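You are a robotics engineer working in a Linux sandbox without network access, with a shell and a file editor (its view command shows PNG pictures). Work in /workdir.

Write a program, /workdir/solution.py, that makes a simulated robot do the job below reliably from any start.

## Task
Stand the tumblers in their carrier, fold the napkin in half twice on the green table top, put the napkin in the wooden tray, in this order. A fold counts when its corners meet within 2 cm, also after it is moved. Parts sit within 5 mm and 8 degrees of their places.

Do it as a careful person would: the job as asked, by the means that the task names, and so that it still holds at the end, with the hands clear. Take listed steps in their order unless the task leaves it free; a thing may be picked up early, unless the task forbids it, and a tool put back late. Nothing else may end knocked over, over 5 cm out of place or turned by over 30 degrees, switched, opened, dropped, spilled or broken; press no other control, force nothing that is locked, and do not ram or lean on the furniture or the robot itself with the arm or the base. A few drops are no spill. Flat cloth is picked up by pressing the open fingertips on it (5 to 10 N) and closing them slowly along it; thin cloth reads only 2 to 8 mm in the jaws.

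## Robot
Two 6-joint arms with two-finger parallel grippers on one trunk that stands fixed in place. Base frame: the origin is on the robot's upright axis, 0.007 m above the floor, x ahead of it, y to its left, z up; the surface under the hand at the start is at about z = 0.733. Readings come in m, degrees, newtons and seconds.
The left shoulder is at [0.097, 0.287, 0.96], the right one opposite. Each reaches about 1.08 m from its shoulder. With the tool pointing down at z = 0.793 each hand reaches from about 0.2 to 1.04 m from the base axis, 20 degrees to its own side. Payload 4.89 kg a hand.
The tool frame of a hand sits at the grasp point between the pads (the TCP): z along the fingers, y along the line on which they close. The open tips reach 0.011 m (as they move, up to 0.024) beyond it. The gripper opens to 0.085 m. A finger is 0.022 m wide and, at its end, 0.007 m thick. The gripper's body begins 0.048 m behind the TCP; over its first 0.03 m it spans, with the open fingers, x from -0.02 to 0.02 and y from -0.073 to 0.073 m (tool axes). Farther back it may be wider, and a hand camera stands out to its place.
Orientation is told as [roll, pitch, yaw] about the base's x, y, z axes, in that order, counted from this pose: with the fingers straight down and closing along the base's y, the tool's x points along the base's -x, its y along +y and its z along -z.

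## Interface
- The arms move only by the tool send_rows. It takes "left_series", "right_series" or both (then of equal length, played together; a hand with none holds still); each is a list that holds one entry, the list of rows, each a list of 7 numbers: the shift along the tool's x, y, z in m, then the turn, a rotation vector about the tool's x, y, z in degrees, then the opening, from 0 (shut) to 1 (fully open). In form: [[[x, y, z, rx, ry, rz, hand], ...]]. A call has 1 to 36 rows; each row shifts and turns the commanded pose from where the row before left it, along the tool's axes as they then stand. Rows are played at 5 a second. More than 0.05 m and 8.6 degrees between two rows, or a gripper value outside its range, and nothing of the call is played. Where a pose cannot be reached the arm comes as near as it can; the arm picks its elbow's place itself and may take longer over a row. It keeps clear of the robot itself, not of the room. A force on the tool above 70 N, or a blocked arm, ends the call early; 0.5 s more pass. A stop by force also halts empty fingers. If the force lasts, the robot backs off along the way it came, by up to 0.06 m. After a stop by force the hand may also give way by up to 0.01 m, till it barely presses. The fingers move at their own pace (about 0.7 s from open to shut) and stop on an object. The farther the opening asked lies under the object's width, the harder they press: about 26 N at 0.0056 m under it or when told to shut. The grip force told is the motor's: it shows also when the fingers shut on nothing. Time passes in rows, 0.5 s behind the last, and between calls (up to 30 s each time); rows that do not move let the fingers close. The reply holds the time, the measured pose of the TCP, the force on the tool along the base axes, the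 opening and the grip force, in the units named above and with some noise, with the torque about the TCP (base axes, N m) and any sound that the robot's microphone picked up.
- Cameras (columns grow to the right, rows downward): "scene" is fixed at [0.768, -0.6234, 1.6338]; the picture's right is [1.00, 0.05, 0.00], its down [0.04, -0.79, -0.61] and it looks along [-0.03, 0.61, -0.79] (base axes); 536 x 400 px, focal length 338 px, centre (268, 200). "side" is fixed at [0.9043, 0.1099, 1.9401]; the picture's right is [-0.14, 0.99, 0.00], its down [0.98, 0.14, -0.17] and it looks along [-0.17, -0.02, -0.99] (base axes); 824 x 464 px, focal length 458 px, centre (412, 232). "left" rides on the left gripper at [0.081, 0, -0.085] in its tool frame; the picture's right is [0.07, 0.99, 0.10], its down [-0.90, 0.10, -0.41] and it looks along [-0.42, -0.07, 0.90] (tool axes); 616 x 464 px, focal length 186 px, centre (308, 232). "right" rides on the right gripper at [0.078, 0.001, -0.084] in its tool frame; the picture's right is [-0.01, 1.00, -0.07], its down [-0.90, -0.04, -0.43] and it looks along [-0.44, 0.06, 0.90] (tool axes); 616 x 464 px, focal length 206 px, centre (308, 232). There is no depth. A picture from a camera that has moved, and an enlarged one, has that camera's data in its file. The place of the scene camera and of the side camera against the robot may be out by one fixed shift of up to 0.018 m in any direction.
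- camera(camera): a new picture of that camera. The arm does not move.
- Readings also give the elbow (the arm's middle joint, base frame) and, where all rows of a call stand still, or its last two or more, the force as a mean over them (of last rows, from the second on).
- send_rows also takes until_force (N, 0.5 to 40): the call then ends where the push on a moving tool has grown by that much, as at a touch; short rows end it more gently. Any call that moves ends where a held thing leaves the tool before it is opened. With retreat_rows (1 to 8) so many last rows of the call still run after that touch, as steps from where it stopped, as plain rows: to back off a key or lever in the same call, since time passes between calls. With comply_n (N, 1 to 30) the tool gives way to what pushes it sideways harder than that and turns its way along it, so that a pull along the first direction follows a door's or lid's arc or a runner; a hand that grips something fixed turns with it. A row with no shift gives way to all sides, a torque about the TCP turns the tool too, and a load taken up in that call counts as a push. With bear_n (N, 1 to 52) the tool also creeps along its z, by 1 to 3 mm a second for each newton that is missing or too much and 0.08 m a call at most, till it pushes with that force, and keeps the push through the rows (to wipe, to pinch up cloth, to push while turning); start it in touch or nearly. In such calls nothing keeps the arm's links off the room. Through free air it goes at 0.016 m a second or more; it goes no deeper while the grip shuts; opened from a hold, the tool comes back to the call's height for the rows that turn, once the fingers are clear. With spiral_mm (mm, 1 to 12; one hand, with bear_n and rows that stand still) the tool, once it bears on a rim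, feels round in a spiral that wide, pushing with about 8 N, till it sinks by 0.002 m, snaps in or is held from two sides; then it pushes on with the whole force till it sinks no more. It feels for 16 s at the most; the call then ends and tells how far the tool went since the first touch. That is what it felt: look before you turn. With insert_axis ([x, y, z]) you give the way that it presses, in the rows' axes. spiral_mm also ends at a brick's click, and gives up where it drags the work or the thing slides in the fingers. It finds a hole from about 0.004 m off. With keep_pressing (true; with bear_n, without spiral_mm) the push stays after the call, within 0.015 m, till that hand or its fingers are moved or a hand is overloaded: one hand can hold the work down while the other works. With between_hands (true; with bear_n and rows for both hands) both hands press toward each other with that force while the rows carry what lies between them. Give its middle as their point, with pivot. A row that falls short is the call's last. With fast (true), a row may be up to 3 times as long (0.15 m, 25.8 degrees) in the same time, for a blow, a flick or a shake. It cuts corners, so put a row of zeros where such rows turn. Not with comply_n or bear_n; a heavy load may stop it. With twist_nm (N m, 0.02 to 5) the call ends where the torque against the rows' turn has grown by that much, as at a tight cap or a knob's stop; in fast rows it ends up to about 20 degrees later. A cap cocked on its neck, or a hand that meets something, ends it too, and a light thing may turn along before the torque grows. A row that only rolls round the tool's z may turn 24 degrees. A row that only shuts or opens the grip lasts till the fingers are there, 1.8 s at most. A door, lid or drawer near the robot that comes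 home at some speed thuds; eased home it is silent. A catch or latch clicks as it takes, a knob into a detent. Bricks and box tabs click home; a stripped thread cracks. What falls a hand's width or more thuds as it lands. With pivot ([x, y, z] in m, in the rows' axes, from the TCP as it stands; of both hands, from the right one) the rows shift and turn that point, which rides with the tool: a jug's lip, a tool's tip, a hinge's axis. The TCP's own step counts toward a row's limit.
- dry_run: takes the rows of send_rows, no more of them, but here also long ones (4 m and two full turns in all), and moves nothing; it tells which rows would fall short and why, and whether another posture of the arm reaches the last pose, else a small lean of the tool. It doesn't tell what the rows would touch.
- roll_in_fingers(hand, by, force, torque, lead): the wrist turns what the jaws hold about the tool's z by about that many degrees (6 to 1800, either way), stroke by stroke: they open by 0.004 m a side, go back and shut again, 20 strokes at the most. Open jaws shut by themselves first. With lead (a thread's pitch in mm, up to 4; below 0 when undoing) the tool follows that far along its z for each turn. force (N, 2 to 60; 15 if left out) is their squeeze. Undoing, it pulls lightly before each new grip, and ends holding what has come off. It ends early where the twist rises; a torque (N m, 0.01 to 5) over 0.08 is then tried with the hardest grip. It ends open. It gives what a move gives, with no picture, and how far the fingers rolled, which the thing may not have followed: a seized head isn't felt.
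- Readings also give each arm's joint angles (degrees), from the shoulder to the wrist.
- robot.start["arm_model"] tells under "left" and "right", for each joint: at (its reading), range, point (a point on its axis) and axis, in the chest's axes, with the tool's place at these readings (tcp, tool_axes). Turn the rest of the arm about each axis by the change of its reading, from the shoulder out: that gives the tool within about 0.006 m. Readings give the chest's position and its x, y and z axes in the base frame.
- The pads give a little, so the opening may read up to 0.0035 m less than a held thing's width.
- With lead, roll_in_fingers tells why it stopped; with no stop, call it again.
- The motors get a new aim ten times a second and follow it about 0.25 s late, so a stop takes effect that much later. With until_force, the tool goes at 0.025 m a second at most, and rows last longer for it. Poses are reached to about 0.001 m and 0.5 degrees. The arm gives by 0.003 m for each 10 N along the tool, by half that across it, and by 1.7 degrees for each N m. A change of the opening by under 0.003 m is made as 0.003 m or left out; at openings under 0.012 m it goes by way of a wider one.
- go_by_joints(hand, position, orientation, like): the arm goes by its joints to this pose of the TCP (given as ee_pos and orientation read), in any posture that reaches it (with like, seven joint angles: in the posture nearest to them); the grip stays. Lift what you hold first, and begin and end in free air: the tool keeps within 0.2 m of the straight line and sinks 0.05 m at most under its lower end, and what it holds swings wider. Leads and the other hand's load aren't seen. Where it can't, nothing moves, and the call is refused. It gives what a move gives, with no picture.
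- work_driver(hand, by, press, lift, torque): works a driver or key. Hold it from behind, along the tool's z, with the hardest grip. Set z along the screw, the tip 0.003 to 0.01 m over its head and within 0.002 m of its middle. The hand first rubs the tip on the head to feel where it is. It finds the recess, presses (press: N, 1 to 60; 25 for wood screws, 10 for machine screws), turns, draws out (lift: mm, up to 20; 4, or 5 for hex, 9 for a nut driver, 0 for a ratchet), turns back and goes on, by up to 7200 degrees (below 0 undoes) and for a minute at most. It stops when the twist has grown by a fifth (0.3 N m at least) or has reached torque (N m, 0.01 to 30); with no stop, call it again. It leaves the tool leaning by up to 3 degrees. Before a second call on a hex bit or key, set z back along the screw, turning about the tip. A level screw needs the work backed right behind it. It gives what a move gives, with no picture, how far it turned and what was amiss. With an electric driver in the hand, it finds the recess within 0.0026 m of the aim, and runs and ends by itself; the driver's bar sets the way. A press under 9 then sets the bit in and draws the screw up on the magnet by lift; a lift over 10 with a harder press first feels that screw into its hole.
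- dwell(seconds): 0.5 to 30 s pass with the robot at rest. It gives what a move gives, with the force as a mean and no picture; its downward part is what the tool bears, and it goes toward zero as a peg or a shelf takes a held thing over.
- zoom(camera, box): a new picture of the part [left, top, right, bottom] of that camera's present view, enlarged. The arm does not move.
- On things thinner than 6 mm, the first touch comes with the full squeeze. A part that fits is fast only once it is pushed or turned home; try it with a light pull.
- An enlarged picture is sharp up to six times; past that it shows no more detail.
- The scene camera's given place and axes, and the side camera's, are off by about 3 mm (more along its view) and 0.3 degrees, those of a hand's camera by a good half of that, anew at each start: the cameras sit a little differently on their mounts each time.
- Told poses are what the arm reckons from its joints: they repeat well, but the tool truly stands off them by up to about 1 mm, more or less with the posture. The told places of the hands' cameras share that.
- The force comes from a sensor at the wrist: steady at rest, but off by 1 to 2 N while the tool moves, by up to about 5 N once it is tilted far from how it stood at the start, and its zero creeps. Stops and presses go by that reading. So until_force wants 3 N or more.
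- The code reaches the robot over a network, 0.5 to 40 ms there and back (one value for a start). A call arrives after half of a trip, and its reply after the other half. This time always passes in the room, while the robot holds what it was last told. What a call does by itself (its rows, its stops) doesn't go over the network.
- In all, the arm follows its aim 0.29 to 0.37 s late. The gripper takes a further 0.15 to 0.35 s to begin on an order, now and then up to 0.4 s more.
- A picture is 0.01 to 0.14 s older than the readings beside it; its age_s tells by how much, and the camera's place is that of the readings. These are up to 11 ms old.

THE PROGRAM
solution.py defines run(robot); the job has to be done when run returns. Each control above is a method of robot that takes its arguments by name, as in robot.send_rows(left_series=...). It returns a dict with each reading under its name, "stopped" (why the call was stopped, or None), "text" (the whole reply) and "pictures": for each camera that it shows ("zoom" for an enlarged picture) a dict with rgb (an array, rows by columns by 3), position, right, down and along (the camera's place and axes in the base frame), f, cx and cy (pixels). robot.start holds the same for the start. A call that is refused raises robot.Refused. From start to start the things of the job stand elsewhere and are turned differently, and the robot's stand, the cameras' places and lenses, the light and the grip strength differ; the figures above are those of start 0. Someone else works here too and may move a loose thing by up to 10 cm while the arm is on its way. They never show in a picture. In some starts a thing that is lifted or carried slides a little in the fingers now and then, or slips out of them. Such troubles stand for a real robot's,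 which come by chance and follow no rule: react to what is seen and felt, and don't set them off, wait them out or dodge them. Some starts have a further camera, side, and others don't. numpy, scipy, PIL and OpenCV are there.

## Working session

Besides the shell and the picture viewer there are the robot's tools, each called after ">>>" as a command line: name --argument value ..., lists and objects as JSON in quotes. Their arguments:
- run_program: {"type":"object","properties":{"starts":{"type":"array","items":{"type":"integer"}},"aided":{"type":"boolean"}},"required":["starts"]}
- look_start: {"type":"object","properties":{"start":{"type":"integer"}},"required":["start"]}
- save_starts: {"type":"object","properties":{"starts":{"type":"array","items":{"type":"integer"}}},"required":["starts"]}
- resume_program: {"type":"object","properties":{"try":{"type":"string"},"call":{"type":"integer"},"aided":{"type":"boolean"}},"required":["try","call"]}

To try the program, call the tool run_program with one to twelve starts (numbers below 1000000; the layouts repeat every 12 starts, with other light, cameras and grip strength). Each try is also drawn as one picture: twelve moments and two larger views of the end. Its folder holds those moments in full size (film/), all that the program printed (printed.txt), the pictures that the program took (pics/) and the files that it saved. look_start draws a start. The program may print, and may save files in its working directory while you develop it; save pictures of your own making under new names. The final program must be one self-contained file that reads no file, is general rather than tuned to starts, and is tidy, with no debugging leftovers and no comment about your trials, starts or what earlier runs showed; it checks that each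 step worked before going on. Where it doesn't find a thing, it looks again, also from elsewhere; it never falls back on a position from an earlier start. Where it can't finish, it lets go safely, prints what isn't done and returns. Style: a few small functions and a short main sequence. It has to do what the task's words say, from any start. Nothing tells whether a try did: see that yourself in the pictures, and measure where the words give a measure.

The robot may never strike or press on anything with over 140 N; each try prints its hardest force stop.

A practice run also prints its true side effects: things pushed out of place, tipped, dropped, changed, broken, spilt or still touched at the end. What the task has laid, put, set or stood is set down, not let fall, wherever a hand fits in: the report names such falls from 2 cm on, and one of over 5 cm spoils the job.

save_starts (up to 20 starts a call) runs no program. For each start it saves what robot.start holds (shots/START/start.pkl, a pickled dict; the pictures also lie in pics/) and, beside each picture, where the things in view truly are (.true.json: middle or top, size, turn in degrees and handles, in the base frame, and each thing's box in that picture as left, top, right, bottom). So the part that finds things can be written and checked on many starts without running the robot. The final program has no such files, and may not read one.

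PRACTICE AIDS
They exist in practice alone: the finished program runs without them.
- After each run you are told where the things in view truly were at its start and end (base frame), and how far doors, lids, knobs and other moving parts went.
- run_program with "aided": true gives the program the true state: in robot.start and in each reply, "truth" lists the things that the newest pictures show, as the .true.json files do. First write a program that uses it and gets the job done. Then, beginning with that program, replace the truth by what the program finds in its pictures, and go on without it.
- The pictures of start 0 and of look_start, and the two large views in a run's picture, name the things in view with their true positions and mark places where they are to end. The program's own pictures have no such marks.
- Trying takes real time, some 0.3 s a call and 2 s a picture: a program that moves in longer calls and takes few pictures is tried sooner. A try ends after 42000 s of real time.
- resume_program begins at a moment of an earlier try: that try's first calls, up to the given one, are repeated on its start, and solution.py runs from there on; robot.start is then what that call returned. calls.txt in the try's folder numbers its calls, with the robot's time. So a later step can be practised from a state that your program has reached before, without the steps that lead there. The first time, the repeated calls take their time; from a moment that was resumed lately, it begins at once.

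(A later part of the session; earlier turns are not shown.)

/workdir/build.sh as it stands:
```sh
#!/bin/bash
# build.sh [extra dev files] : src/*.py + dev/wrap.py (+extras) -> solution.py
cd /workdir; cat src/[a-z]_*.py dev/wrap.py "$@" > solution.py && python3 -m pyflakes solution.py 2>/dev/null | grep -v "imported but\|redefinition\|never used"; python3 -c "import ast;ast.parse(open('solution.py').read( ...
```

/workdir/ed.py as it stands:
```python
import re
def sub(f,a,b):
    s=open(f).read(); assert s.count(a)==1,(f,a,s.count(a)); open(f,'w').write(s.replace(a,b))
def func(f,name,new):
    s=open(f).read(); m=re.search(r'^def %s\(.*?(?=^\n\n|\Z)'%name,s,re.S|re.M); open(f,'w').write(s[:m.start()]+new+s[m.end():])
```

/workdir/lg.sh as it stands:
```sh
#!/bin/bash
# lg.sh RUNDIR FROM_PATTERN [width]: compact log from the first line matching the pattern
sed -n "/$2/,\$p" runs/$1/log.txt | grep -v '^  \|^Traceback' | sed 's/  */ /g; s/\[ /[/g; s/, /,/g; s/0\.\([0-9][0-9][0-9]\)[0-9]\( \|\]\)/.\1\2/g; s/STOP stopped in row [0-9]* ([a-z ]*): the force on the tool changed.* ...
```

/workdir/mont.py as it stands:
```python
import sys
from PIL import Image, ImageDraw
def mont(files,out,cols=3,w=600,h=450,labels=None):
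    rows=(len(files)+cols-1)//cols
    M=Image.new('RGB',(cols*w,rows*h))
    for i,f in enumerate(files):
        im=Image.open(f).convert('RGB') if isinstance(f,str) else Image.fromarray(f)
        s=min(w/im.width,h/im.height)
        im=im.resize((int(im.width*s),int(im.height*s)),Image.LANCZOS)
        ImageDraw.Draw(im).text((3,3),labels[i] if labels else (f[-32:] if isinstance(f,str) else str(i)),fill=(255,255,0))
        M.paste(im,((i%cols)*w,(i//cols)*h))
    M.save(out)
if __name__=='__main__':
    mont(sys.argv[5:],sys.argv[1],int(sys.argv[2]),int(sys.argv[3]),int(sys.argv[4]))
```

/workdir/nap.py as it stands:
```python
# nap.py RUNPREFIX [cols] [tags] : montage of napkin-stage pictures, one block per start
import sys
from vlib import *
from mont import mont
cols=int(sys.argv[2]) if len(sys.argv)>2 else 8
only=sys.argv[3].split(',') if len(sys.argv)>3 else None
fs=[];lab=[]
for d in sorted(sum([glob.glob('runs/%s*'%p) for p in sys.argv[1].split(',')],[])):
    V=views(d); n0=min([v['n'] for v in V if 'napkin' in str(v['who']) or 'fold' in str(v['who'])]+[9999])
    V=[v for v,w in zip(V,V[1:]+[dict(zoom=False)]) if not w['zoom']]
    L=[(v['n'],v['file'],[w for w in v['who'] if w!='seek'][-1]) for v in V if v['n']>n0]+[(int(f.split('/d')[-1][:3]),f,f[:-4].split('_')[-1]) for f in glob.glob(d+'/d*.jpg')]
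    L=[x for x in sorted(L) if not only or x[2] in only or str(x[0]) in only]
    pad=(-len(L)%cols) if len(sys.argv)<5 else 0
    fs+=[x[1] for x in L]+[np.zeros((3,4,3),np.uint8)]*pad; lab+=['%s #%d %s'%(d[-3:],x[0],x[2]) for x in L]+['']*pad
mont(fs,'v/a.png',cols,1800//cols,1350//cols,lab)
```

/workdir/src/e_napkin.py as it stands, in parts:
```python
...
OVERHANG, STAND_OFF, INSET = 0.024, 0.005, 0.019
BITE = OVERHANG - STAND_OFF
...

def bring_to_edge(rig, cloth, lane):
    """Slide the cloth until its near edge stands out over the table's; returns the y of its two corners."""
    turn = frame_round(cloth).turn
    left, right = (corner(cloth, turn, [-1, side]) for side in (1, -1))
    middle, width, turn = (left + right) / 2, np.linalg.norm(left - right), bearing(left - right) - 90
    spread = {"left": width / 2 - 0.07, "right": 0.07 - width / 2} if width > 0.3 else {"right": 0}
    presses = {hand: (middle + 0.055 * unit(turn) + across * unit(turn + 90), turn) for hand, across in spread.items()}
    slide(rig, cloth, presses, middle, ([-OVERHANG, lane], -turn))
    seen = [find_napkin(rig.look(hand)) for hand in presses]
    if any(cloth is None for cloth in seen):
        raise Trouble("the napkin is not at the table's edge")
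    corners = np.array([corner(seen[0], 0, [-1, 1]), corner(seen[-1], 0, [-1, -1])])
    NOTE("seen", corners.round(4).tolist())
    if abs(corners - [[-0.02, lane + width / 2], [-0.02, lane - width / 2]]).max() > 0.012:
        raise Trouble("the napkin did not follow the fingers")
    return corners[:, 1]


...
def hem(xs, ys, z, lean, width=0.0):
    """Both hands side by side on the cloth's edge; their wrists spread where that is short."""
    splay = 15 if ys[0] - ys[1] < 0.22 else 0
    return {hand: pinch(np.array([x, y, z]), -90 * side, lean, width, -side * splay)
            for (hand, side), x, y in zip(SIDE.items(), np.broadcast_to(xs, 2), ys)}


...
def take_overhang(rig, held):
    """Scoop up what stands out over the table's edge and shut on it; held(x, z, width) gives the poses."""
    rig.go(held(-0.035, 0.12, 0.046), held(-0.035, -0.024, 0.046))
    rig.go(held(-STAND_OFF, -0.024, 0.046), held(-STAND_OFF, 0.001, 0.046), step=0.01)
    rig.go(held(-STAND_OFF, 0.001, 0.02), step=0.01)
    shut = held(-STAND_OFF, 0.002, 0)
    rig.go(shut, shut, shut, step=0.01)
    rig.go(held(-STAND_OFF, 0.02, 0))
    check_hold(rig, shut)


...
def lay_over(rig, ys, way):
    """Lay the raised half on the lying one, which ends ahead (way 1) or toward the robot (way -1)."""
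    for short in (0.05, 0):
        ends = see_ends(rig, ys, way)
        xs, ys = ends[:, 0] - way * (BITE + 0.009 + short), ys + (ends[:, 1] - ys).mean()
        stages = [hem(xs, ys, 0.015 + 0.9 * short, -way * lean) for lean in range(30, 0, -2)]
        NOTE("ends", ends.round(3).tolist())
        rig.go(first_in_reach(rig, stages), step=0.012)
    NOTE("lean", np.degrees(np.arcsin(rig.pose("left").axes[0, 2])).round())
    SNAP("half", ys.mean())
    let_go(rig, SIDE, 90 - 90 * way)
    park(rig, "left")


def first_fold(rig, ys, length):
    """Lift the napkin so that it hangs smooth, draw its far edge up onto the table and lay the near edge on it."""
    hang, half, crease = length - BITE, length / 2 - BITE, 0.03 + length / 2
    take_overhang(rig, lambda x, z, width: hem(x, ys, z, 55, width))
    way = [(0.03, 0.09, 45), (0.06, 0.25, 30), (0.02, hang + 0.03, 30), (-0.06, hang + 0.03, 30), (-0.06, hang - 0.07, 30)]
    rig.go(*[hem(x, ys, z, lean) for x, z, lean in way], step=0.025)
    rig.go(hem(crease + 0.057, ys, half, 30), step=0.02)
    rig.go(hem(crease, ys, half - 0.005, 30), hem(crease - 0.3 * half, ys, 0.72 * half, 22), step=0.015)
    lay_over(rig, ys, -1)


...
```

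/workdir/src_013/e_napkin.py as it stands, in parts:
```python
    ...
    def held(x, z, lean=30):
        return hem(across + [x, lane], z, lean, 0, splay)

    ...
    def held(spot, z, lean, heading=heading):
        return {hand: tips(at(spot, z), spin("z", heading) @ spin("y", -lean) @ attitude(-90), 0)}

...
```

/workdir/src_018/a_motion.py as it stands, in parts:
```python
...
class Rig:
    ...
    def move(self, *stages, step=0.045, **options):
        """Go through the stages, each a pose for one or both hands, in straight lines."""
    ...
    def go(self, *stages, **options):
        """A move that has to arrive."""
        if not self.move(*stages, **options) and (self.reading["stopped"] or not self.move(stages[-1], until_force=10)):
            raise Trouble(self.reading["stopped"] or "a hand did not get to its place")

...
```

View /workdir/v/a.png

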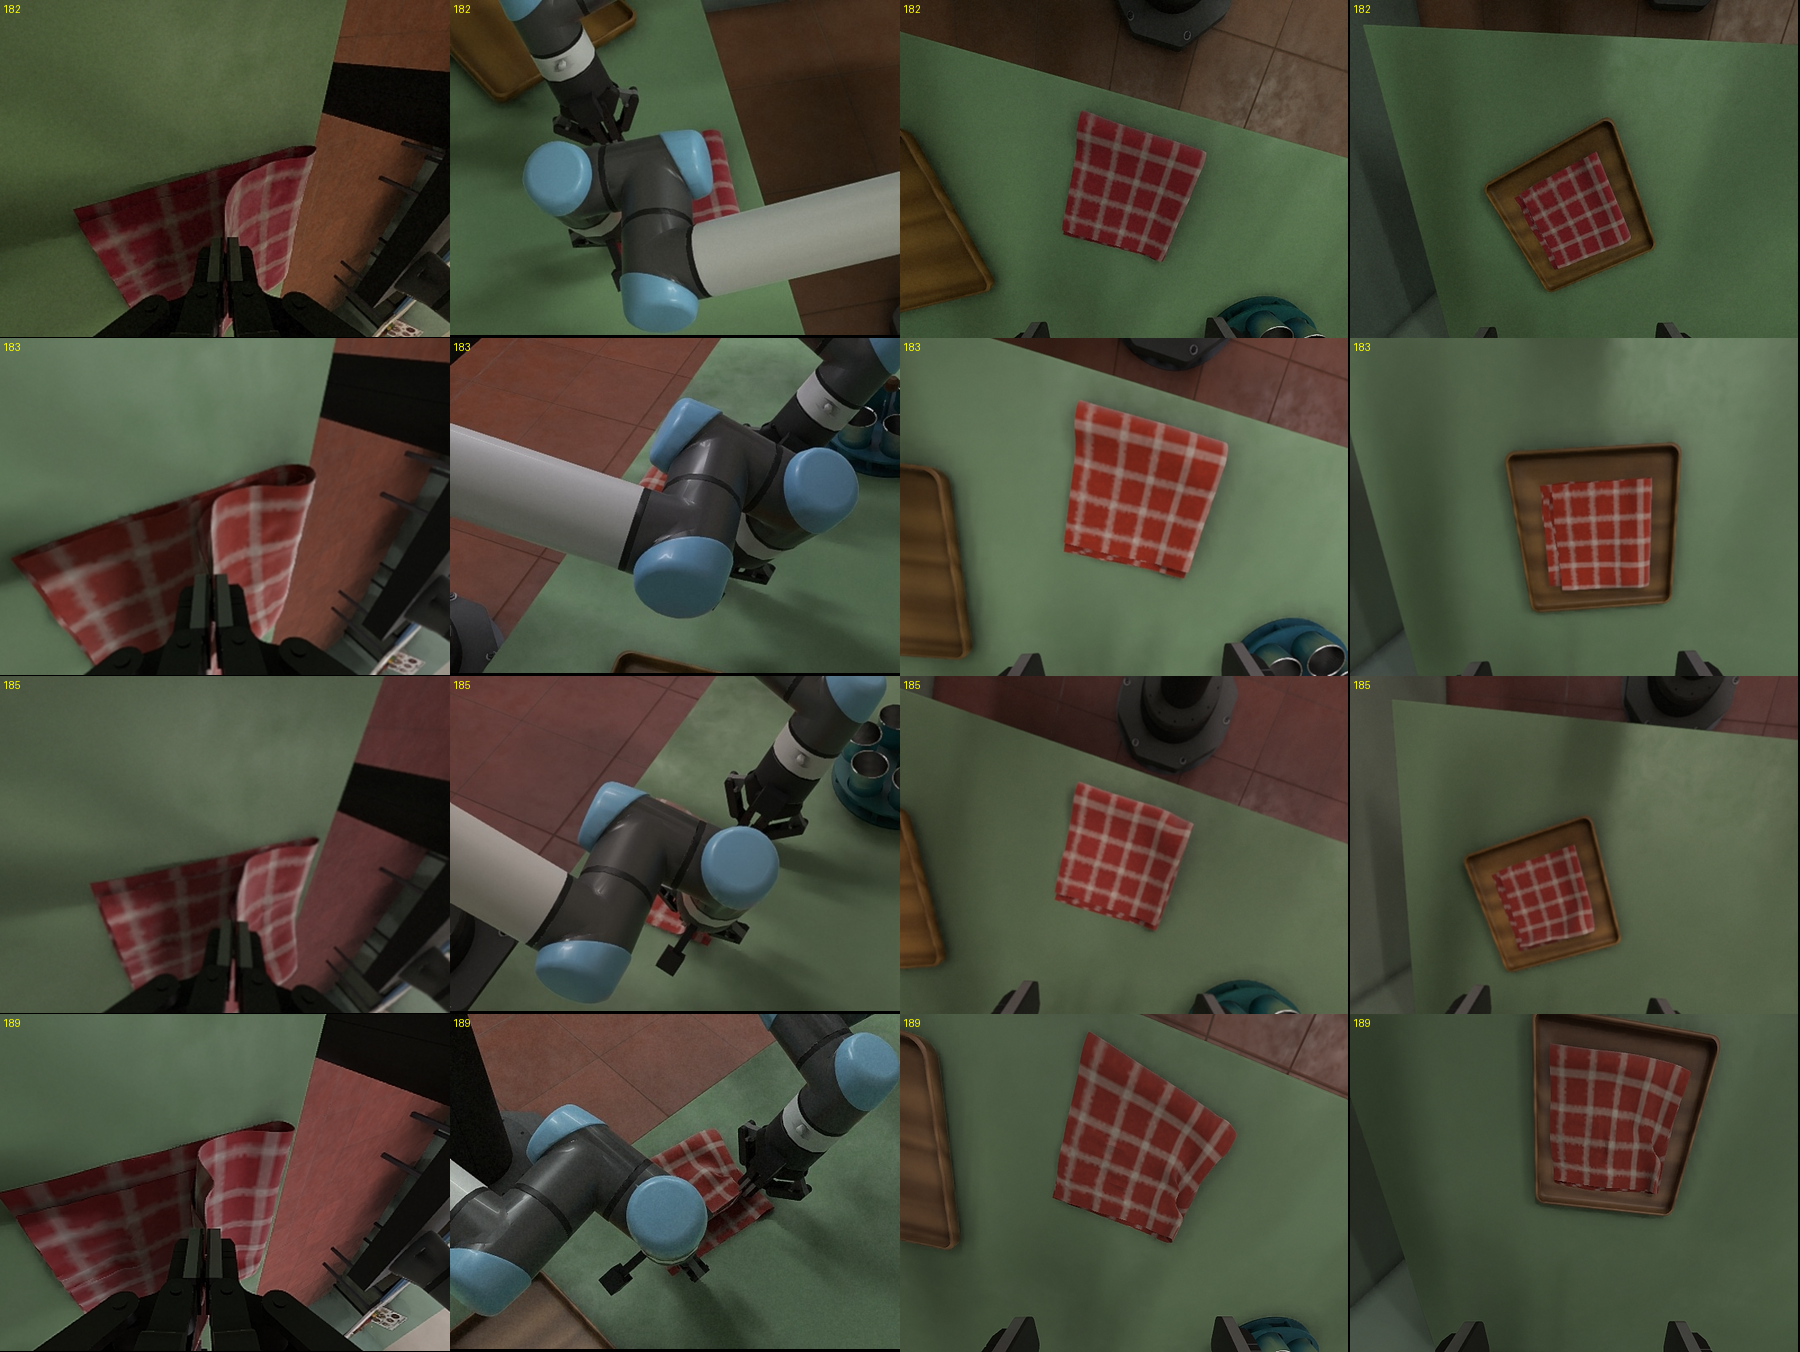

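```bash
cd /workdir && for d in runs/018* runs/019*; do echo -n "${d: -3} "; grep -B2 "NOTE gaps" $d/log.txt | grep -A1 take_overhang | grep take_overhang | awk 'NR%2==1' | grep -o "F\[[^]]*\] w[0-9.]*" | sed 's/F\[.*, \(.*\)\] w0.00/\1N:/' | tr '\n' ' '; grep "NOTE seen" $d/log.txt | sed 's/NOTE seen \[\[\([-0-9.]*\),[^[]*\[\([-0-9.]*\),.*/\1 \2/' | tr '\n' ' '; echo; done
```

```text
174 -0.6N:16 -1.3N:16 3.9N:29 0.4N:26 -1.5N:32 -0.022 -0.024 -0.024 -0.024 
175 1.7N:14 1.6N:14 3.6N:22 8.8N:25 2.2N:32 -0.022 -0.024 -0.024 -0.026 
176 -2.8N:16 0.5N:16 1.9N:24 6.1N:19 -0.1N:29 -0.024 -0.024 -0.022 -0.022 
177 -0.3N:16 0.5N:16 6.6N:23 7.3N:23 3.1N:32 -0.024 -0.024 -0.024 -0.026 
178 3.5N:17 -0.4N:17 7.6N:23 1.9N:21 1.0N:32 -0.022 -0.022 -0.02 -0.018 
179 2.3N:16 1.2N:16 6.2N:23 5.4N:23 0.9N:32 -0.022 -0.022 -0.024 -0.024 
180 3.7N:20 8.1N:20 3.2N:36 8.3N:28 2.1N:32 -0.026 -0.026 -0.024 -0.024 
181 7.8N:16 6.8N:16 5.9N:23 -0.4N:20 1.0N:32 -0.024 -0.024 -0.024 -0.024 
182 -1.7N:19 1.2N:15 -3.9N:27 2.0N:19 1.8N:30 -0.024 -0.022 -0.022 -0.02 
183 2.3N:16 1.0N:20 0.4N:24 2.0N:20 7.4N:44 -0.026 -0.024 -0.018 -0.022 
184 0.0N:20 1.0N:15 2.9N:24 6.8N:24 1.6N:33 -0.022 -0.026 -0.024 -0.024 
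185 1.2N:17 -1.1N:17 0.7N:23 2.0N:21 6.5N:44 -0.022 -0.022 -0.018 -0.022 
187 3.1N:20 1.5N:16 2.7N:36 6.0N:23 2.0N:32 -0.026 -0.024 -0.024 -0.024 
189 0.0N:15 3.1N:15 0.6N:19 2.4N:19 3.2N:33 -0.02 -0.022 -0.022 -0.024 
```

```bash
cd /workdir && python3 - <<'E'
from ed import *
f='src/e_napkin.py'
sub(f,'''    for short in (0.05, 0):
''','''    flap = BITE + (0.01 if way > 0 else 0.006)
    for short, z in ((0.033, 0.074), (0, 0.015)):
''')
sub(f,'(BITE + 0.009 + short)','(flap + short)')
sub(f,'0.015 + 0.9 * short,','z,')
sub(f,'hem(crease - 0.3 * half, ys, 0.72 * half, 22)','hem(crease - 0.4 * half, ys, 0.82 * half, 22)')
sub(f,'''    shut = held(-STAND_OFF, 0.002, 0)
    rig.go(shut''','''    shut = held(-STAND_OFF, 0.004, 0)
    rig.move(shut''')
E
./build.sh
```

```text
(no output)
```

>>> run_program --starts '[194,195,197,198,200,201,202,203]' --aided true

```text
start 194: the program ran to its end; ended at 377 s after 243 calls; force stops 0; side effects: none; picture: runs/020_start194/film.png
truly, at the start (base frame, m): tumbler carrier middle [0.897, 0.402, 0.806], turned 96.0 degrees; steel tea tumbler middle [0.632, 0.297, 0.782], turned 51.0 degrees; steel tea tumbler middle [0.633, 0.41, 0.782], turned -87.0 degrees; steel tea tumbler middle [0.596, 0.617, 0.782], turned -85.0 degrees; steel tea tumbler middle [0.712, 0.308, 0.782], turned 178.0 degrees; steel tea tumbler middle [0.717, 0.457, 0.782], turned -83.0 degrees; steel tea tumbler middle [0.707, 0.574, 0.782], turned 101.0 degrees; napkin middle [0.817, 0.068, 0.747], its own corners [[0.623, 0.226, 0.747], [0.655, -0.125, 0.747], [1.011, -0.092, 0.747], [0.978, 0.26, 0.747]], 100% lying open; green table top top [0.944, 0.088, 0.746], turned -85.0 degrees; tea tray top [0.897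, -0.291, 0.751], turned -57.0 degrees
truly, at the end (base frame, m): tumbler carrier middle [0.897, 0.402, 0.806], turned 96.0 degrees; steel tea tumbler middle [0.902, 0.336, 0.786], turned 94.0 degrees; steel tea tumbler middle [0.842, 0.364, 0.786], turned -87.0 degrees; steel tea tumbler middle [0.836, 0.431, 0.786], turned 0.0 degrees; steel tea tumbler middle [0.95, 0.441, 0.786], turned 77.0 degrees; steel tea tumbler middle [0.957, 0.375, 0.786], turned 32.0 degrees; steel tea tumbler middle [0.89, 0.47, 0.786], turned 59.0 degrees; napkin middle [0.895, -0.294, 0.754], its own corners [[0.871, -0.405, 0.754], [0.871, -0.412, 0.753], [0.871, -0.414, 0.751], [0.867, -0.403, 0.757]], 27% lying open; green table top top [0.944, 0.088, 0.746], turned -85.0 degrees; tea tray top [0.897, -0.291, 0.751], turned -57.0 degrees

start 195: the program ran to its end; ended at 362 s after 243 calls; force stops 0; side effects: none; picture: runs/020_start195/film.png
truly, at the start (base frame, m): tumbler carrier middle [0.892, 0.333, 0.792], turned -178.0 degrees; steel tea tumbler middle [0.654, 0.296, 0.77], turned 33.0 degrees; steel tea tumbler middle [0.694, 0.414, 0.77], turned -177.0 degrees; steel tea tumbler middle [0.617, 0.432, 0.77], turned -35.0 degrees; steel tea tumbler middle [0.721, 0.251, 0.77], turned -113.0 degrees; steel tea tumbler middle [0.736, 0.343, 0.77], turned -83.0 degrees; steel tea tumbler middle [0.818, 0.57, 0.77], turned 51.0 degrees; napkin middle [0.802, 0.025, 0.739], its own corners [[0.625, 0.186, 0.736], [0.647, -0.171, 0.739], [0.9, 0.051, 0.738], [0.981, 0.191, 0.736]], 83% lying open; green table top top [0.925, 0.015, 0.736], turned -89.0 degrees; tea tray top [0.859, -0.317, 0.741], turned -82.0 degrees; wooden tray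 middle [0.859, -0.317, 0.747], turned -82.0 degrees
truly, at the end (base frame, m): tumbler carrier middle [0.892, 0.333, 0.792], turned -178.0 degrees; steel tea tumbler middle [0.861, 0.277, 0.774], turned 45.0 degrees; steel tea tumbler middle [0.859, 0.385, 0.774], turned 170.0 degrees; steel tea tumbler middle [0.828, 0.331, 0.774], turned -35.0 degrees; steel tea tumbler middle [0.924, 0.28, 0.774], turned -43.0 degrees; steel tea tumbler middle [0.954, 0.334, 0.774], turned -29.0 degrees; steel tea tumbler middle [0.922, 0.387, 0.774], turned -21.0 degrees; napkin middle [0.857, -0.32, 0.743], its own corners [[0.787, -0.412, 0.743], [0.785, -0.414, 0.742], [0.791, -0.416, 0.741], [0.785, -0.403, 0.745]], 26% lying open; green table top top [0.925, 0.015, 0.736], turned -89.0 degrees; tea tray top [0.859, -0.317, 0.741], turned -82.0 degrees; wooden tray middle [0.859, -0.317, 0.747], turned -82.0 degrees

start 197: the program ran to its end; ended at 431 s after 281 calls; force stops 0; side effects: none; picture: runs/020_start197/film.png
truly, at the start (base frame, m): tumbler carrier middle [0.938, 0.168, 0.794], turned -67.0 degrees; steel tea tumbler middle [0.669, 0.13, 0.772], turned 163.0 degrees; steel tea tumbler middle [0.694, 0.471, 0.772], turned 13.0 degrees; steel tea tumbler middle [0.697, 0.291, 0.772], turned -92.0 degrees; steel tea tumbler middle [0.91, 0.381, 0.772], turned -127.0 degrees; steel tea tumbler middle [0.766, 0.174, 0.772], turned -95.0 degrees; steel tea tumbler middle [0.814, 0.369, 0.772], turned -83.0 degrees; napkin middle [0.791, -0.124, 0.741], its own corners [[0.645, 0.073, 0.739], [0.604, -0.278, 0.739], [0.959, -0.312, 0.746], [0.845, 0.016, 0.742]], 86% lying open; green table top top [0.92, -0.137, 0.738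], turned -97.0 degrees; tea tray top [0.837, -0.527, 0.743], turned -74.0 degrees
truly, at the end (base frame, m): tumbler carrier middle [0.939, 0.168, 0.794], turned -68.0 degrees; steel tea tumbler middle [0.964, 0.11, 0.776], turned -152.0 degrees; steel tea tumbler middle [0.902, 0.118, 0.776], turned 19.0 degrees; steel tea tumbler middle [0.879, 0.175, 0.776], turned 64.0 degrees; steel tea tumbler middle [0.977, 0.216, 0.776], turned 180.0 degrees; steel tea tumbler middle [1.002, 0.159, 0.776], turned -113.0 degrees; steel tea tumbler middle [0.917, 0.224, 0.776], turned -95.0 degrees; napkin middle [0.839, -0.528, 0.746], its own corners [[0.783, -0.628, 0.745], [0.78, -0.633, 0.744], [0.784, -0.635, 0.744], [0.785, -0.625, 0.746]], 26% lying open; green table top top [0.92, -0.137, 0.738], turned -97.0 degrees; tea tray top [0.837, -0.527, 0.743], turned -74.0 degrees; wooden tray middle [0.837, -0.527, 0.749], turned -74.0 degrees
Looking again, because stopped in row 10 (left hand): the held thing left the tool; the commanded pose is now the measured one.
Looking again, because the tumbler is not between the fingers.
Looking again, because stopped in row 6 (left hand): the held thing left the tool; the commanded pose is now the measured one.

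start 198: the program ran to its end; ended at 283 s after 164 calls; force stops 0; side effects: none; picture: runs/020_start198/film.png
truly, at the start (base frame, m): tumbler carrier middle [0.96, 0.389, 0.8], turned -152.0 degrees; steel tea tumbler middle [0.759, 0.203, 0.775], turned -69.0 degrees; steel tea tumbler middle [0.623, 0.185, 0.775], turned -136.0 degrees; steel tea tumbler middle [0.599, 0.406, 0.775], turned 142.0 degrees; steel tea tumbler middle [0.609, 0.304, 0.775], turned -80.0 degrees; steel tea tumbler middle [0.741, 0.301, 0.775], turned -28.0 degrees; steel tea tumbler middle [0.707, 0.477, 0.775], turned -39.0 degrees; napkin middle [0.836, -0.034, 0.737], its own corners [[0.642, 0.124, 0.737], [0.674, -0.226, 0.737], [1.03, -0.194, 0.737], [0.997, 0.157, 0.737]], 99% lying open; green table top top [0.935, -0.022, 0.736], turned -87.0 degrees; tea tray top [0.842, -0.39, 0.741], turned -90.0 degrees
truly, at the end (base frame, m): tumbler carrier middle [0.96, 0.39, 0.8], turned -152.0 degrees; steel tea tumbler middle [0.633, 0.368, 0.775], turned -68.0 degrees; steel tea tumbler middle [0.602, 0.201, 0.775], turned -137.0 degrees; steel tea tumbler middle [0.591, 0.413, 0.775], turned 138.0 degrees; steel tea tumbler middle [0.609, 0.304, 0.775], turned -80.0 degrees; steel tea tumbler middle [0.71, 0.58, 0.763], turned -77.0 degrees; steel tea tumbler middle [1.024, 0.424, 0.779], turned -48.0 degrees; napkin middle [0.836, -0.034, 0.737], its own corners [[0.642, 0.124, 0.737], [0.674, -0.226, 0.737], [1.03, -0.194, 0.737], [0.997, 0.157, 0.737]], 99% lying open; green table top top [0.935, -0.022, 0.736], turned -87.0 degrees; tea tray top [0.842, -0.39, 0.741], turned -90.0 degrees; wooden tray middle [0.842, -0.39, 0.747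], turned -90.0 degrees
Looking again, because the tumbler did not go into its hole.
Looking again, because a hand did not get to its place.
Looking again, because the tumbler did not go into its hole.
Looking again, because the tumbler did not go into its hole.
Not done, because the tumbler did not go into its hole: the tumblers, the folds, the napkin in the tray.

start 200: the program ran to its end; ended at 368 s after 247 calls; force stops 0; side effects: none; picture: runs/020_start200/film.png
truly, at the start (base frame, m): tumbler carrier middle [0.942, 0.376, 0.793], turned 86.0 degrees; steel tea tumbler middle [0.692, 0.306, 0.77], turned -13.0 degrees; steel tea tumbler middle [0.774, 0.495, 0.77], turned -135.0 degrees; steel tea tumbler middle [0.652, 0.426, 0.77], turned 81.0 degrees; steel tea tumbler middle [0.77, 0.232, 0.77], turned -125.0 degrees; steel tea tumbler middle [0.777, 0.334, 0.77], turned 173.0 degrees; steel tea tumbler middle [0.783, 0.413, 0.77], turned -83.0 degrees; napkin middle [0.883, 0.004, 0.737], its own corners [[0.692, 0.165, 0.737], [0.718, -0.186, 0.737], [1.075, -0.159, 0.737], [1.047, 0.193, 0.737]], 100% lying open; green table top top [1.003, 0.013, 0.736], turned -86.0 degrees; tea tray top [0.904, -0.365, 0.741], turned -116.0 degrees
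truly, at the end (base frame, m): tumbler carrier middle [0.942, 0.376, 0.793], turned 86.0 degrees; steel tea tumbler middle [0.89, 0.412, 0.774], turned -13.0 degrees; steel tea tumbler middle [0.947, 0.438, 0.774], turned 171.0 degrees; steel tea tumbler middle [0.885, 0.35, 0.774], turned 105.0 degrees; steel tea tumbler middle [0.938, 0.313, 0.774], turned -89.0 degrees; steel tea tumbler middle [0.995, 0.34, 0.774], turned -73.0 degrees; steel tea tumbler middle [0.999, 0.403, 0.774], turned -131.0 degrees; napkin middle [0.904, -0.369, 0.743], its own corners [[0.94, -0.474, 0.743], [0.94, -0.477, 0.742], [0.944, -0.475, 0.742], [0.936, -0.47, 0.745]], 26% lying open; green table top top [1.003, 0.013, 0.736], turned -86.0 degrees; tea tray top [0.904, -0.365, 0.741], turned -116.0 degrees

start 201: the program ran to its end; ended at 382 s after 243 calls; force stops 0; side effects: none; picture: runs/020_start201/film.png
truly, at the start (base frame, m): tumbler carrier middle [0.967, 0.445, 0.803], turned -25.0 degrees; steel tea tumbler middle [0.643, 0.311, 0.781], turned 165.0 degrees; steel tea tumbler middle [0.606, 0.411, 0.781], turned 111.0 degrees; steel tea tumbler middle [0.602, 0.532, 0.781], turned -131.0 degrees; steel tea tumbler middle [0.785, 0.323, 0.781], turned -82.0 degrees; steel tea tumbler middle [0.666, 0.569, 0.781], turned -8.0 degrees; steel tea tumbler middle [0.778, 0.464, 0.781], turned -12.0 degrees; napkin middle [0.815, 0.099, 0.749], its own corners [[0.639, 0.258, 0.747], [0.666, -0.094, 0.747], [0.797, -0.003, 0.747], [0.995, 0.277, 0.76]], 82% lying open; green table top top [0.95, 0.105, 0.746], turned -86.0 degrees; tea tray top [0.809, -0.239, 0.751], turned -85.0 degrees; wooden tray middle [0.809, -0.239, 0.757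], turned -85.0 degrees
truly, at the end (base frame, m): tumbler carrier middle [0.965, 0.446, 0.803], turned -24.0 degrees; steel tea tumbler middle [0.971, 0.385, 0.784], turned -162.0 degrees; steel tea tumbler middle [0.915, 0.408, 0.784], turned 111.0 degrees; steel tea tumbler middle [0.906, 0.472, 0.784], turned -41.0 degrees; steel tea tumbler middle [1.015, 0.484, 0.784], turned -51.0 degrees; steel tea tumbler middle [0.957, 0.507, 0.784], turned -39.0 degrees; steel tea tumbler middle [1.022, 0.419, 0.784], turned -11.0 degrees; napkin middle [0.812, -0.246, 0.754], its own corners [[0.899, -0.311, 0.756], [0.902, -0.314, 0.753], [0.898, -0.312, 0.752], [0.896, -0.308, 0.757]], 24% lying open; green table top top [0.95, 0.105, 0.746], turned -86.0 degrees; tea tray top [0.809, -0.239, 0.751], turned -85.0 degrees; wooden tray middle [0.809, -0.239, 0.757], turned -85.0 degrees

start 202: the program ran to its end; ended at 371 s after 233 calls; force stops 0; side effects: none; picture: runs/020_start202/film.png
truly, at the start (base frame, m): tumbler carrier middle [0.922, 0.419, 0.803], turned 23.0 degrees; steel tea tumbler middle [0.868, 0.616, 0.78], turned -176.0 degrees; steel tea tumbler middle [0.675, 0.301, 0.78], turned 136.0 degrees; steel tea tumbler middle [0.681, 0.52, 0.78], turned -131.0 degrees; steel tea tumbler middle [0.764, 0.302, 0.78], turned -71.0 degrees; steel tea tumbler middle [0.758, 0.436, 0.78], turned -102.0 degrees; steel tea tumbler middle [0.692, 0.375, 0.78], turned 75.0 degrees; napkin middle [0.874, 0.071, 0.747], its own corners [[0.686, 0.236, 0.746], [0.706, -0.116, 0.746], [1.063, -0.095, 0.746], [1.042, 0.257, 0.746]], 99% lying open; green table top top [0.971, 0.083, 0.746], turned -89.0 degrees; tea tray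 top [0.877, -0.323, 0.751], turned -117.0 degrees; wooden tray middle [0.877, -0.323, 0.757], turned -117.0 degrees
truly, at the end (base frame, m): tumbler carrier middle [0.922, 0.419, 0.803], turned 23.0 degrees; steel tea tumbler middle [0.981, 0.443, 0.784], turned -176.0 degrees; steel tea tumbler middle [0.864, 0.393, 0.784], turned 87.0 degrees; steel tea tumbler middle [0.871, 0.456, 0.784], turned -130.0 degrees; steel tea tumbler middle [0.93, 0.48, 0.784], turned -119.0 degrees; steel tea tumbler middle [0.971, 0.381, 0.784], turned 6.0 degrees; steel tea tumbler middle [0.913, 0.356, 0.784], turned 82.0 degrees; napkin middle [0.877, -0.328, 0.754], its own corners [[0.916, -0.436, 0.754], [0.917, -0.439, 0.753], [0.918, -0.44, 0.751], [0.91, -0.435, 0.756]], 26% lying open; green table top top [0.971, 0.083, 0.746], turned -89.0 degrees; tea tray top [0.877, -0.323, 0.751], turned -117.0 degrees

start 203: the program ran to its end; ended at 339 s after 229 calls; force stops 1, the hardest at 88 N; side effects: tea napkin on the floor; picture: runs/020_start203/film.png
truly, at the start (base frame, m): tumbler carrier middle [0.898, 0.373, 0.797], turned 117.0 degrees; steel tea tumbler middle [0.604, 0.285, 0.774], turned -103.0 degrees; steel tea tumbler middle [0.612, 0.395, 0.774], turned -90.0 degrees; steel tea tumbler middle [0.599, 0.562, 0.774], turned -41.0 degrees; steel tea tumbler middle [0.708, 0.284, 0.774], turned -93.0 degrees; steel tea tumbler middle [0.752, 0.415, 0.774], turned -116.0 degrees; steel tea tumbler middle [0.75, 0.54, 0.774], turned -15.0 degrees; napkin middle [0.806, 0.069, 0.738], its own corners [[0.608, 0.222, 0.738], [0.65, -0.128, 0.738], [1.005, -0.085, 0.738], [0.962, 0.265, 0.738]], 100% lying open; green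 table top top [0.925, 0.084, 0.737], turned -83.0 degrees; tea tray top [0.854, -0.327, 0.742], turned -100.0 degrees; wooden tray middle [0.854, -0.327, 0.748], turned -100.0 degrees
truly, at the end (base frame, m): tumbler carrier middle [0.893, 0.375, 0.797], turned 116.0 degrees; steel tea tumbler middle [0.855, 0.32, 0.778], turned -103.0 degrees; steel tea tumbler middle [0.862, 0.435, 0.778], turned -114.0 degrees; steel tea tumbler middle [0.824, 0.379, 0.778], turned -120.0 degrees; steel tea tumbler middle [0.922, 0.316, 0.778], turned -33.0 degrees; steel tea tumbler middle [0.958, 0.372, 0.778], turned 3.0 degrees; steel tea tumbler middle [0.928, 0.431, 0.778], turned -93.0 degrees; napkin middle [0.593, 0.017, 0.007], its own corners [[0.604, -0.041, -0.002], [0.568, -0.127, -0.002], [0.638, -0.086, 0.025], [0.578, -0.018, -0.001]], 22% lying open; green table top top [0.925, 0.084, 0.737], turned -83.0 degrees; tea tray top [0.854, -0.327, 0.742], turned -100.0 degrees
Looking again, because the napkin did not follow the fingers.
Looking again, because the napkin did not follow the fingers.
Looking again, because the napkin is not between the fingers.
Looking again, because the napkin did not follow the fingers.
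Not done, because stopped in row 5 (right hand): the force on the tool passed its limit at 88 N (the readings are from after the stop) (hand on the other arm); the commanded pose is now the measured one: the folds, the napkin in the tray.
```

```bash
cd /workdir; python3 folds.py 020_start19[457] ; python3 folds.py 020_start20; ./lg.sh 020_start203 "NOTE lane" 175 | sed 's/fold_napkin\///; s/bring_to_edge/b2e/; s/persist\///' | grep -v "seek\b" | head -48
```

```text
194 F1 L[3, 3] R[0, 0] F2 lean-19.0 x-seen[2, 3, 3, -1] y[4, 0, 1, 2] T(11,1,0) T(0,0,0) END spread 14
195 F1 L[0, 3] R[-7, 3] F2 lean-29.0 x-seen[-3, -2, 0, -9] y[2, 0, 7, 1] T(5,0,2) T(1,0,0) END spread 16
197 F1 L[-2, 2] R[3, -4] F2 lean-21.0 x-seen[-1, 2, 2, -2] y[4, 0, 1, 8] T(4,0,0) END spread 10
200 F1 L[-4, -1] R[-3, 1] F2 lean-14.0 x-seen[-2, 0, 1, -2] y[5, 0, 4, 7] T(1,-9,0) T(0,-2,0) END spread 9
201 F1 L[0, 2] R[0, 2] F2 lean-17.0 x-seen[2, 1, 3, 1] y[3, 0, 1, 9] T(-5,-1,0) T(0,0,0) END spread 10
202 F1 L[2, 3] R[0, 0] F2 lean-18.0 x-seen[1, 0, 1, -3] y[3, 0, 1, 2] T(0,-3,1) END spread 11
203 F1 L[-3, -2] R[-7, 0] the napkin did not follow t the napkin did not follow t the napkin is not between t the napkin did not follow t END spread 109
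NOTE lane 0.00017162732345443743 0.35199999809265137
NOTE shape Square(centre=([0.2418,0.034 ]),turn=(-0.25),sides=([0.3641,.352])) 0.9747289193097842
#123 t193.5 b2e/slide l [.116 .138 .048] F[-0.1,0.7,-0.1] w.076 r [.118 -.070 .048] F[0.0,-0.5,0.1] w.075 
#124 LOOK right fold_napkin b2e slide NAP [[62,211,1],[61,-141,1],[418,-142,1],[419,211,1]]
#125 t195.5 b2e/slide {'until_force': 4} l [.116 .139 .017] F[-0.8,0.2,0.3] w.076 r [.116 -.069 .017] F[0.0,-0.5,1.0] w.076 
#126 t196.8 b2e/slide/grip {'bear_n': 5} l [.116 0.139 .014] F[-1.1,-0.2,6.1] w.076 r [.116 -.069 .015] F[-0.3,-0.8,3.9] w.076 
#127 t198.9 b2e/slide {'bear_n': 5} l [.032 .105 .014] F[1.4,0.4,5.2] w.076 r [.031 -.104 .014] F[1.8,0.5,6.1] w.076 
#128 t200.2 b2e/slide/rise l [.030 0.106 .117] F[-0.6,-0.4,-0.5] w.076 r [.030 -.105 .117] F[0.0,-0.3,0.0] w.076 
#129 LOOK left persist fold_napkin b2e NAP [[-16,179,-14],[-20,-176,-12],[334,-176,1],[334,178,1]]
#130 LOOK right persist fold_napkin b2e NAP [[-16,179,-14],[-20,-176,-12],[334,-176,1],[334,178,1]]
NOTE seen [[-0.02,.176],[-0.024,-0.172]]
#131 t204.5 first_fold/take_overhang l [-.039 .156 .006] F[-1.5,-0.8,4.4] w.045 r [-.039 -.152 .006] F[1.8,-0.8,0.6] w.045 
#132 t206.6 first_fold/take_overhang l [-.009 0.157 .032] F[-1.8,-1.4,3.0] w.045 r [-.009 -.153 .032] F[2.2,-0.2,-0.8] w.045 
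#133 t207.7 first_fold/take_overhang l [-.018 .157 .022] F[-1.9,-1.1,4.6] w.020 r [-.018 -.152 .023] F[2.5,-0.2,1.0] w.020 
#134 t209.0 first_fold/take_overhang l [-.024 .157 .018] F[-1.7,-1.4,4.2] w.001 r [-.024 -.153 .016] F[2.1,0.4,0.8] w.001 
#135 t209.9 first_fold/take_overhang l [-.024 .157 .033] F[-1.9,-1.4,3.4] w.001 r [-.024 -.153 .033] F[1.9,-0.7,-0.1] w.001 
NOTE gaps [0.0017,.001]
#136 t215.6 first_fold l [-.071 .158 .284] F[-0.7,-0.8,2.4] w.001 r [-0.071 -.152 .284] F[1.4,-0.1,0.7] w.001 
#137 t219.7 first_fold l [0.251 .156 .177] F[-1.2,-1.4,2.1] w.001 r [.251 -.152 .177] F[1.0,-0.4,0.0] w.001 
#138 t222.2 first_fold l [.134 .157 0.151 ] F[-0.9,-1.6,1.8] w.001 r [.134 -.153 .151] F[1.4,-0.1,0.6] w.001 
NOTE gaps [0.0017,.001]
#139 LOOK left first_fold lay_over see_ends NAP [[136,177,148],[136,-174,147],[34,-159,1],[59,194,1]]
#140 LOOK right first_fold lay_over see_ends NAP [[136,177,148],[136,-174,147],[34,-159,1],[59,194,1]]
NOTE ends [[0.059,0.193],[0.037,-0.163]]
#141 t224.4 first_fold/lay_over l [.105 .170 .094] F[-0.1,-1.8,3.0] w.001 r [.082 -.140 .095] F[1.2,-0.4,0.2] w.001 
NOTE gaps [0.0017,.001]
#142 LOOK left first_fold lay_over see_ends NAP [[108,190,92],[85,-161,91],[34,-159,1],[59,194,1]]
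#143 LOOK right first_fold lay_over see_ends NAP [[108,190,92],[85,-161,91],[34,-159,1],[59,194,1]]
NOTE ends [[0.057,0.194],[0.037,-0.162]]
#144 t226.4 first_fold/lay_over l [.070 .171 .035] F[-0.5,-1.6,2.6] w.001 r [.050 -.139 .035] F[1.6,0.0,0.6] w.001 
NOTE lean 30.0
#145 SNAP half NAP [[73,191,33],[52,-160,31],[40,-163,1],[63,196,1]]
#146 t228.1 lay_over/let_go/grip l [.070 .171 .035] F[0.0,-1.6,2.4] w.029 r [.050 -.139 .035] F[1.5,0.1,0.4] w.030 
#147 t229.4 first_fold/lay_over/let_go l [.049 .171 .047] F[-0.8,-1.5,2.0] w.029 r [0.03 -.139 .047] F[1.9,0.1,0.0] w.030 
#148 t230.5 lay_over/let_go/rise l [.050 .171 .119] F[-0.5,-1.2,1.6] w.029 r [.029 -.139 .119] F[0.8,0.3,-0.1] w.030 
#149 t231.6 lay_over/park/rise l [0.05 .171 .180] F[-1.0,-1.5,1.5] w.029 
#150 t234.7 first_fold/lay_over/park l [-.020 .419 0.25 ] F[-0.1,-0.6,-0.6] w.085 
NOTE shape Square(centre=([0.1264,.009]),turn=(-4.25),sides=([0.1666,.359])) 0.9672382673342906
#154 t240.4 slide r [.126 .010 .048] F[0.3,-0.3,0.2] w.076 
#155 LOOK right persist fold_napkin slide NAP [[60,194,1],[30,-161,1],[37,-161,1],[63,196,1]]
#156 t242.4 slide {'until_force': 4} r [.126 .009 .017] F[0.4,-0.3,0.6] w.076 
#157 t243.7 slide/grip {'bear_n': 5} r [.126 .009 .015] F[-1.1,0.0,6.4] w.077 
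#158 t248.4 slide {'bear_n': 5} r [0.191 -.000 .015] F[0.3,0.5,4.2] w.076 
#159 t249.7 slide/rise r [.190 .000 .117] F[0.4,-0.3,-0.5] w.076 
NOTE shape Square(centre=([0.1925,-.000]),turn=(-2.0),sides=([0.3578,.169])) 0.944174023905109
#163 t255.7 b2e/slide r [.070 .000 .048] F[0.1,-0.6,-0.2] w.076 
#164 LOOK right fold_napkin b2e slide NAP [[14,-78,1],[359,-90,1],[360,-83,1],[11,-73,1]]
#165 t257.7 b2e/slide {'until_force': 4} r [.070 -.000 .017] F[-0.4,-0.2,1.1] w.076 
```

```bash
cd /workdir && python3 nap.py 020_start203 6 see_napkin,bring_to_edge,see_ends,half nopad
```

```text
(no output)
```

View /workdir/v/a.png

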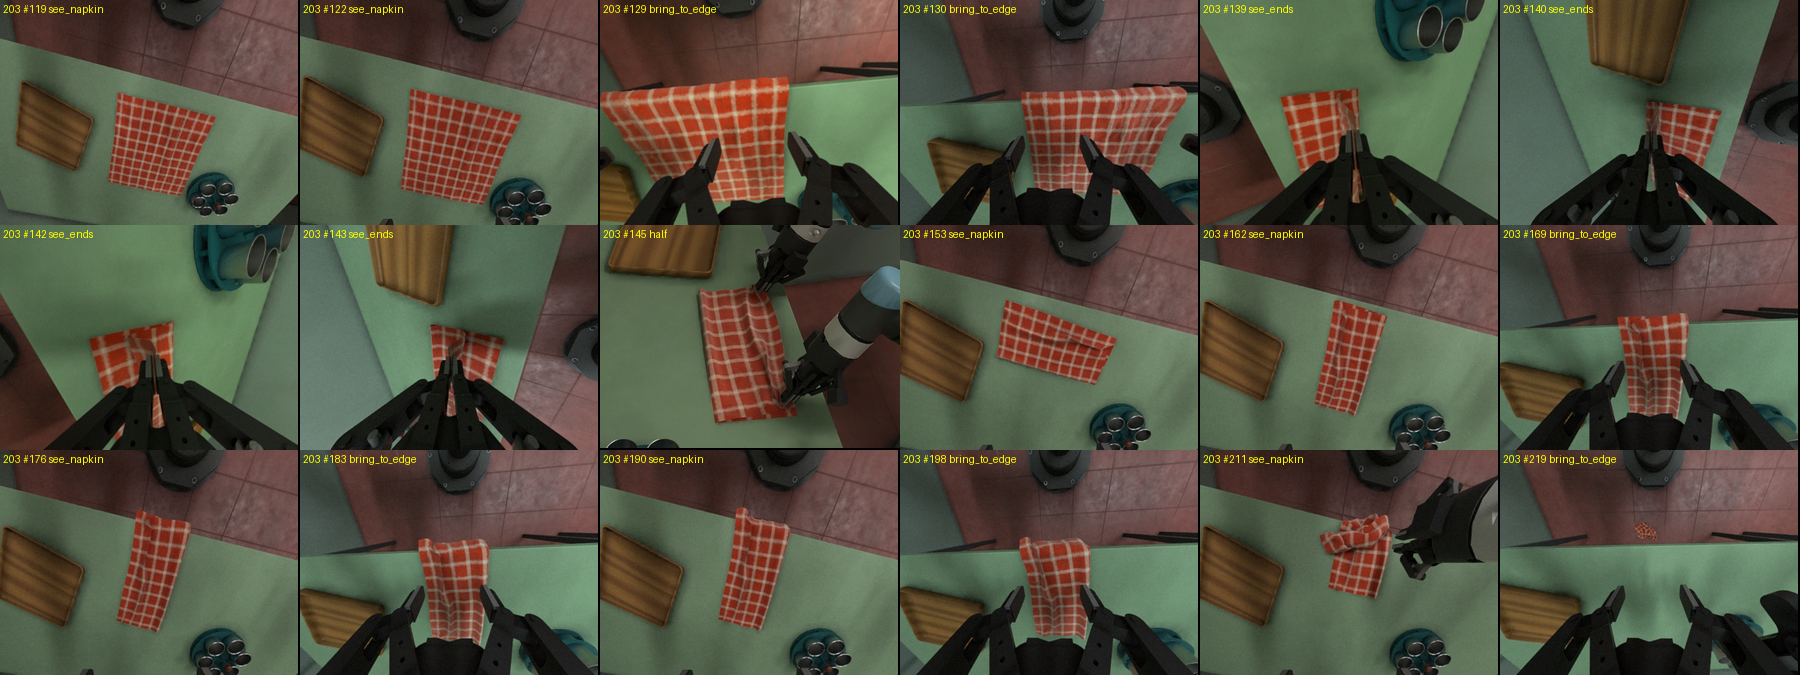

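```bash
cd /workdir && ./lg.sh 020_start203 "#165 " 175 | sed 's/fold_napkin[\/ ]//; s/bring_to_edge/b2e/; s/persist[\/ ]//; s/Square(centre=//' | grep "NOTE\|b2e NAP\|STOP\|b2e/slide [lr]" | cut -c1-150 | head -40
```

```text
#169 LOOK right b2e NAP [[-22,-80,-1],[324,-91,1],[325,-84,1],[-22,-75,-7]]
NOTE seen [[-0.024,.062],[-0.022,-.077]]
NOTE TROUBLE the napkin did not follow the fingers
NOTE shape ([0.1568,-.000]),turn=(-2.0),sides=([0.3536,.169])) 0.9425472363630529
#177 t271.0 b2e/slide r [.040 -0.001 .047] F[-0.2,-0.3,0.1] w.076 
#183 LOOK right b2e NAP [[-25,-79,-15],[316,-84,1],[317,-76,1],[-18,-76,-24]]
NOTE seen [[-0.006,0.082],[-0.03,-0.074]]
NOTE TROUBLE the napkin did not follow the fingers
NOTE shape ([0.15 ,.003]),turn=(-1.0),sides=([0.3495,.168])) 0.8948283764833872
#191 t285.9 b2e/slide r [.039 -0.005 .048] F[0.4,0.0,0.1] w.076 
#196 t291.4 b2e/slide/rise r [.030 -.000 .092] F[0.1,-0.2,-0.1] w.076 STOP stopped in row 3 (right hand): the held thing left the tool; the commanded 
#198 LOOK right b2e NAP [[-24,-81,-25],[304,-66,1],[305,-58,1],[-16,-76,-32]]
NOTE seen [[-0.01,.088],[-0.03,-.069]]
NOTE gaps [0.0007,0.002]
NOTE gaps [0.0003,0.002]
NOTE TROUBLE the napkin is not between the fingers
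NOTE shape ([0.0825,-.006]),turn=(1.75),sides=([0.2256,.216])) 0.7199050346883098
#212 t317.2 b2e/slide r [0.069 .000 .048] F[0.4,0.1,0.2] w.076 
#219 LOOK right b2e NAP [[26,-49,-739],[-20,-130,-739],[54,-98,-712],[3,-23,-738]]
NOTE seen [[-0.05,.016],[-0.052,-.023]]
NOTE TROUBLE the napkin did not follow the fingers
#225 t333.5 see_napkin/seek/travel r [.064 -.002 .219] F[1.7,-2.4,-5.2] w.084 STOP stopped in row 5 (right hand): the force on the tool passed its lim
```

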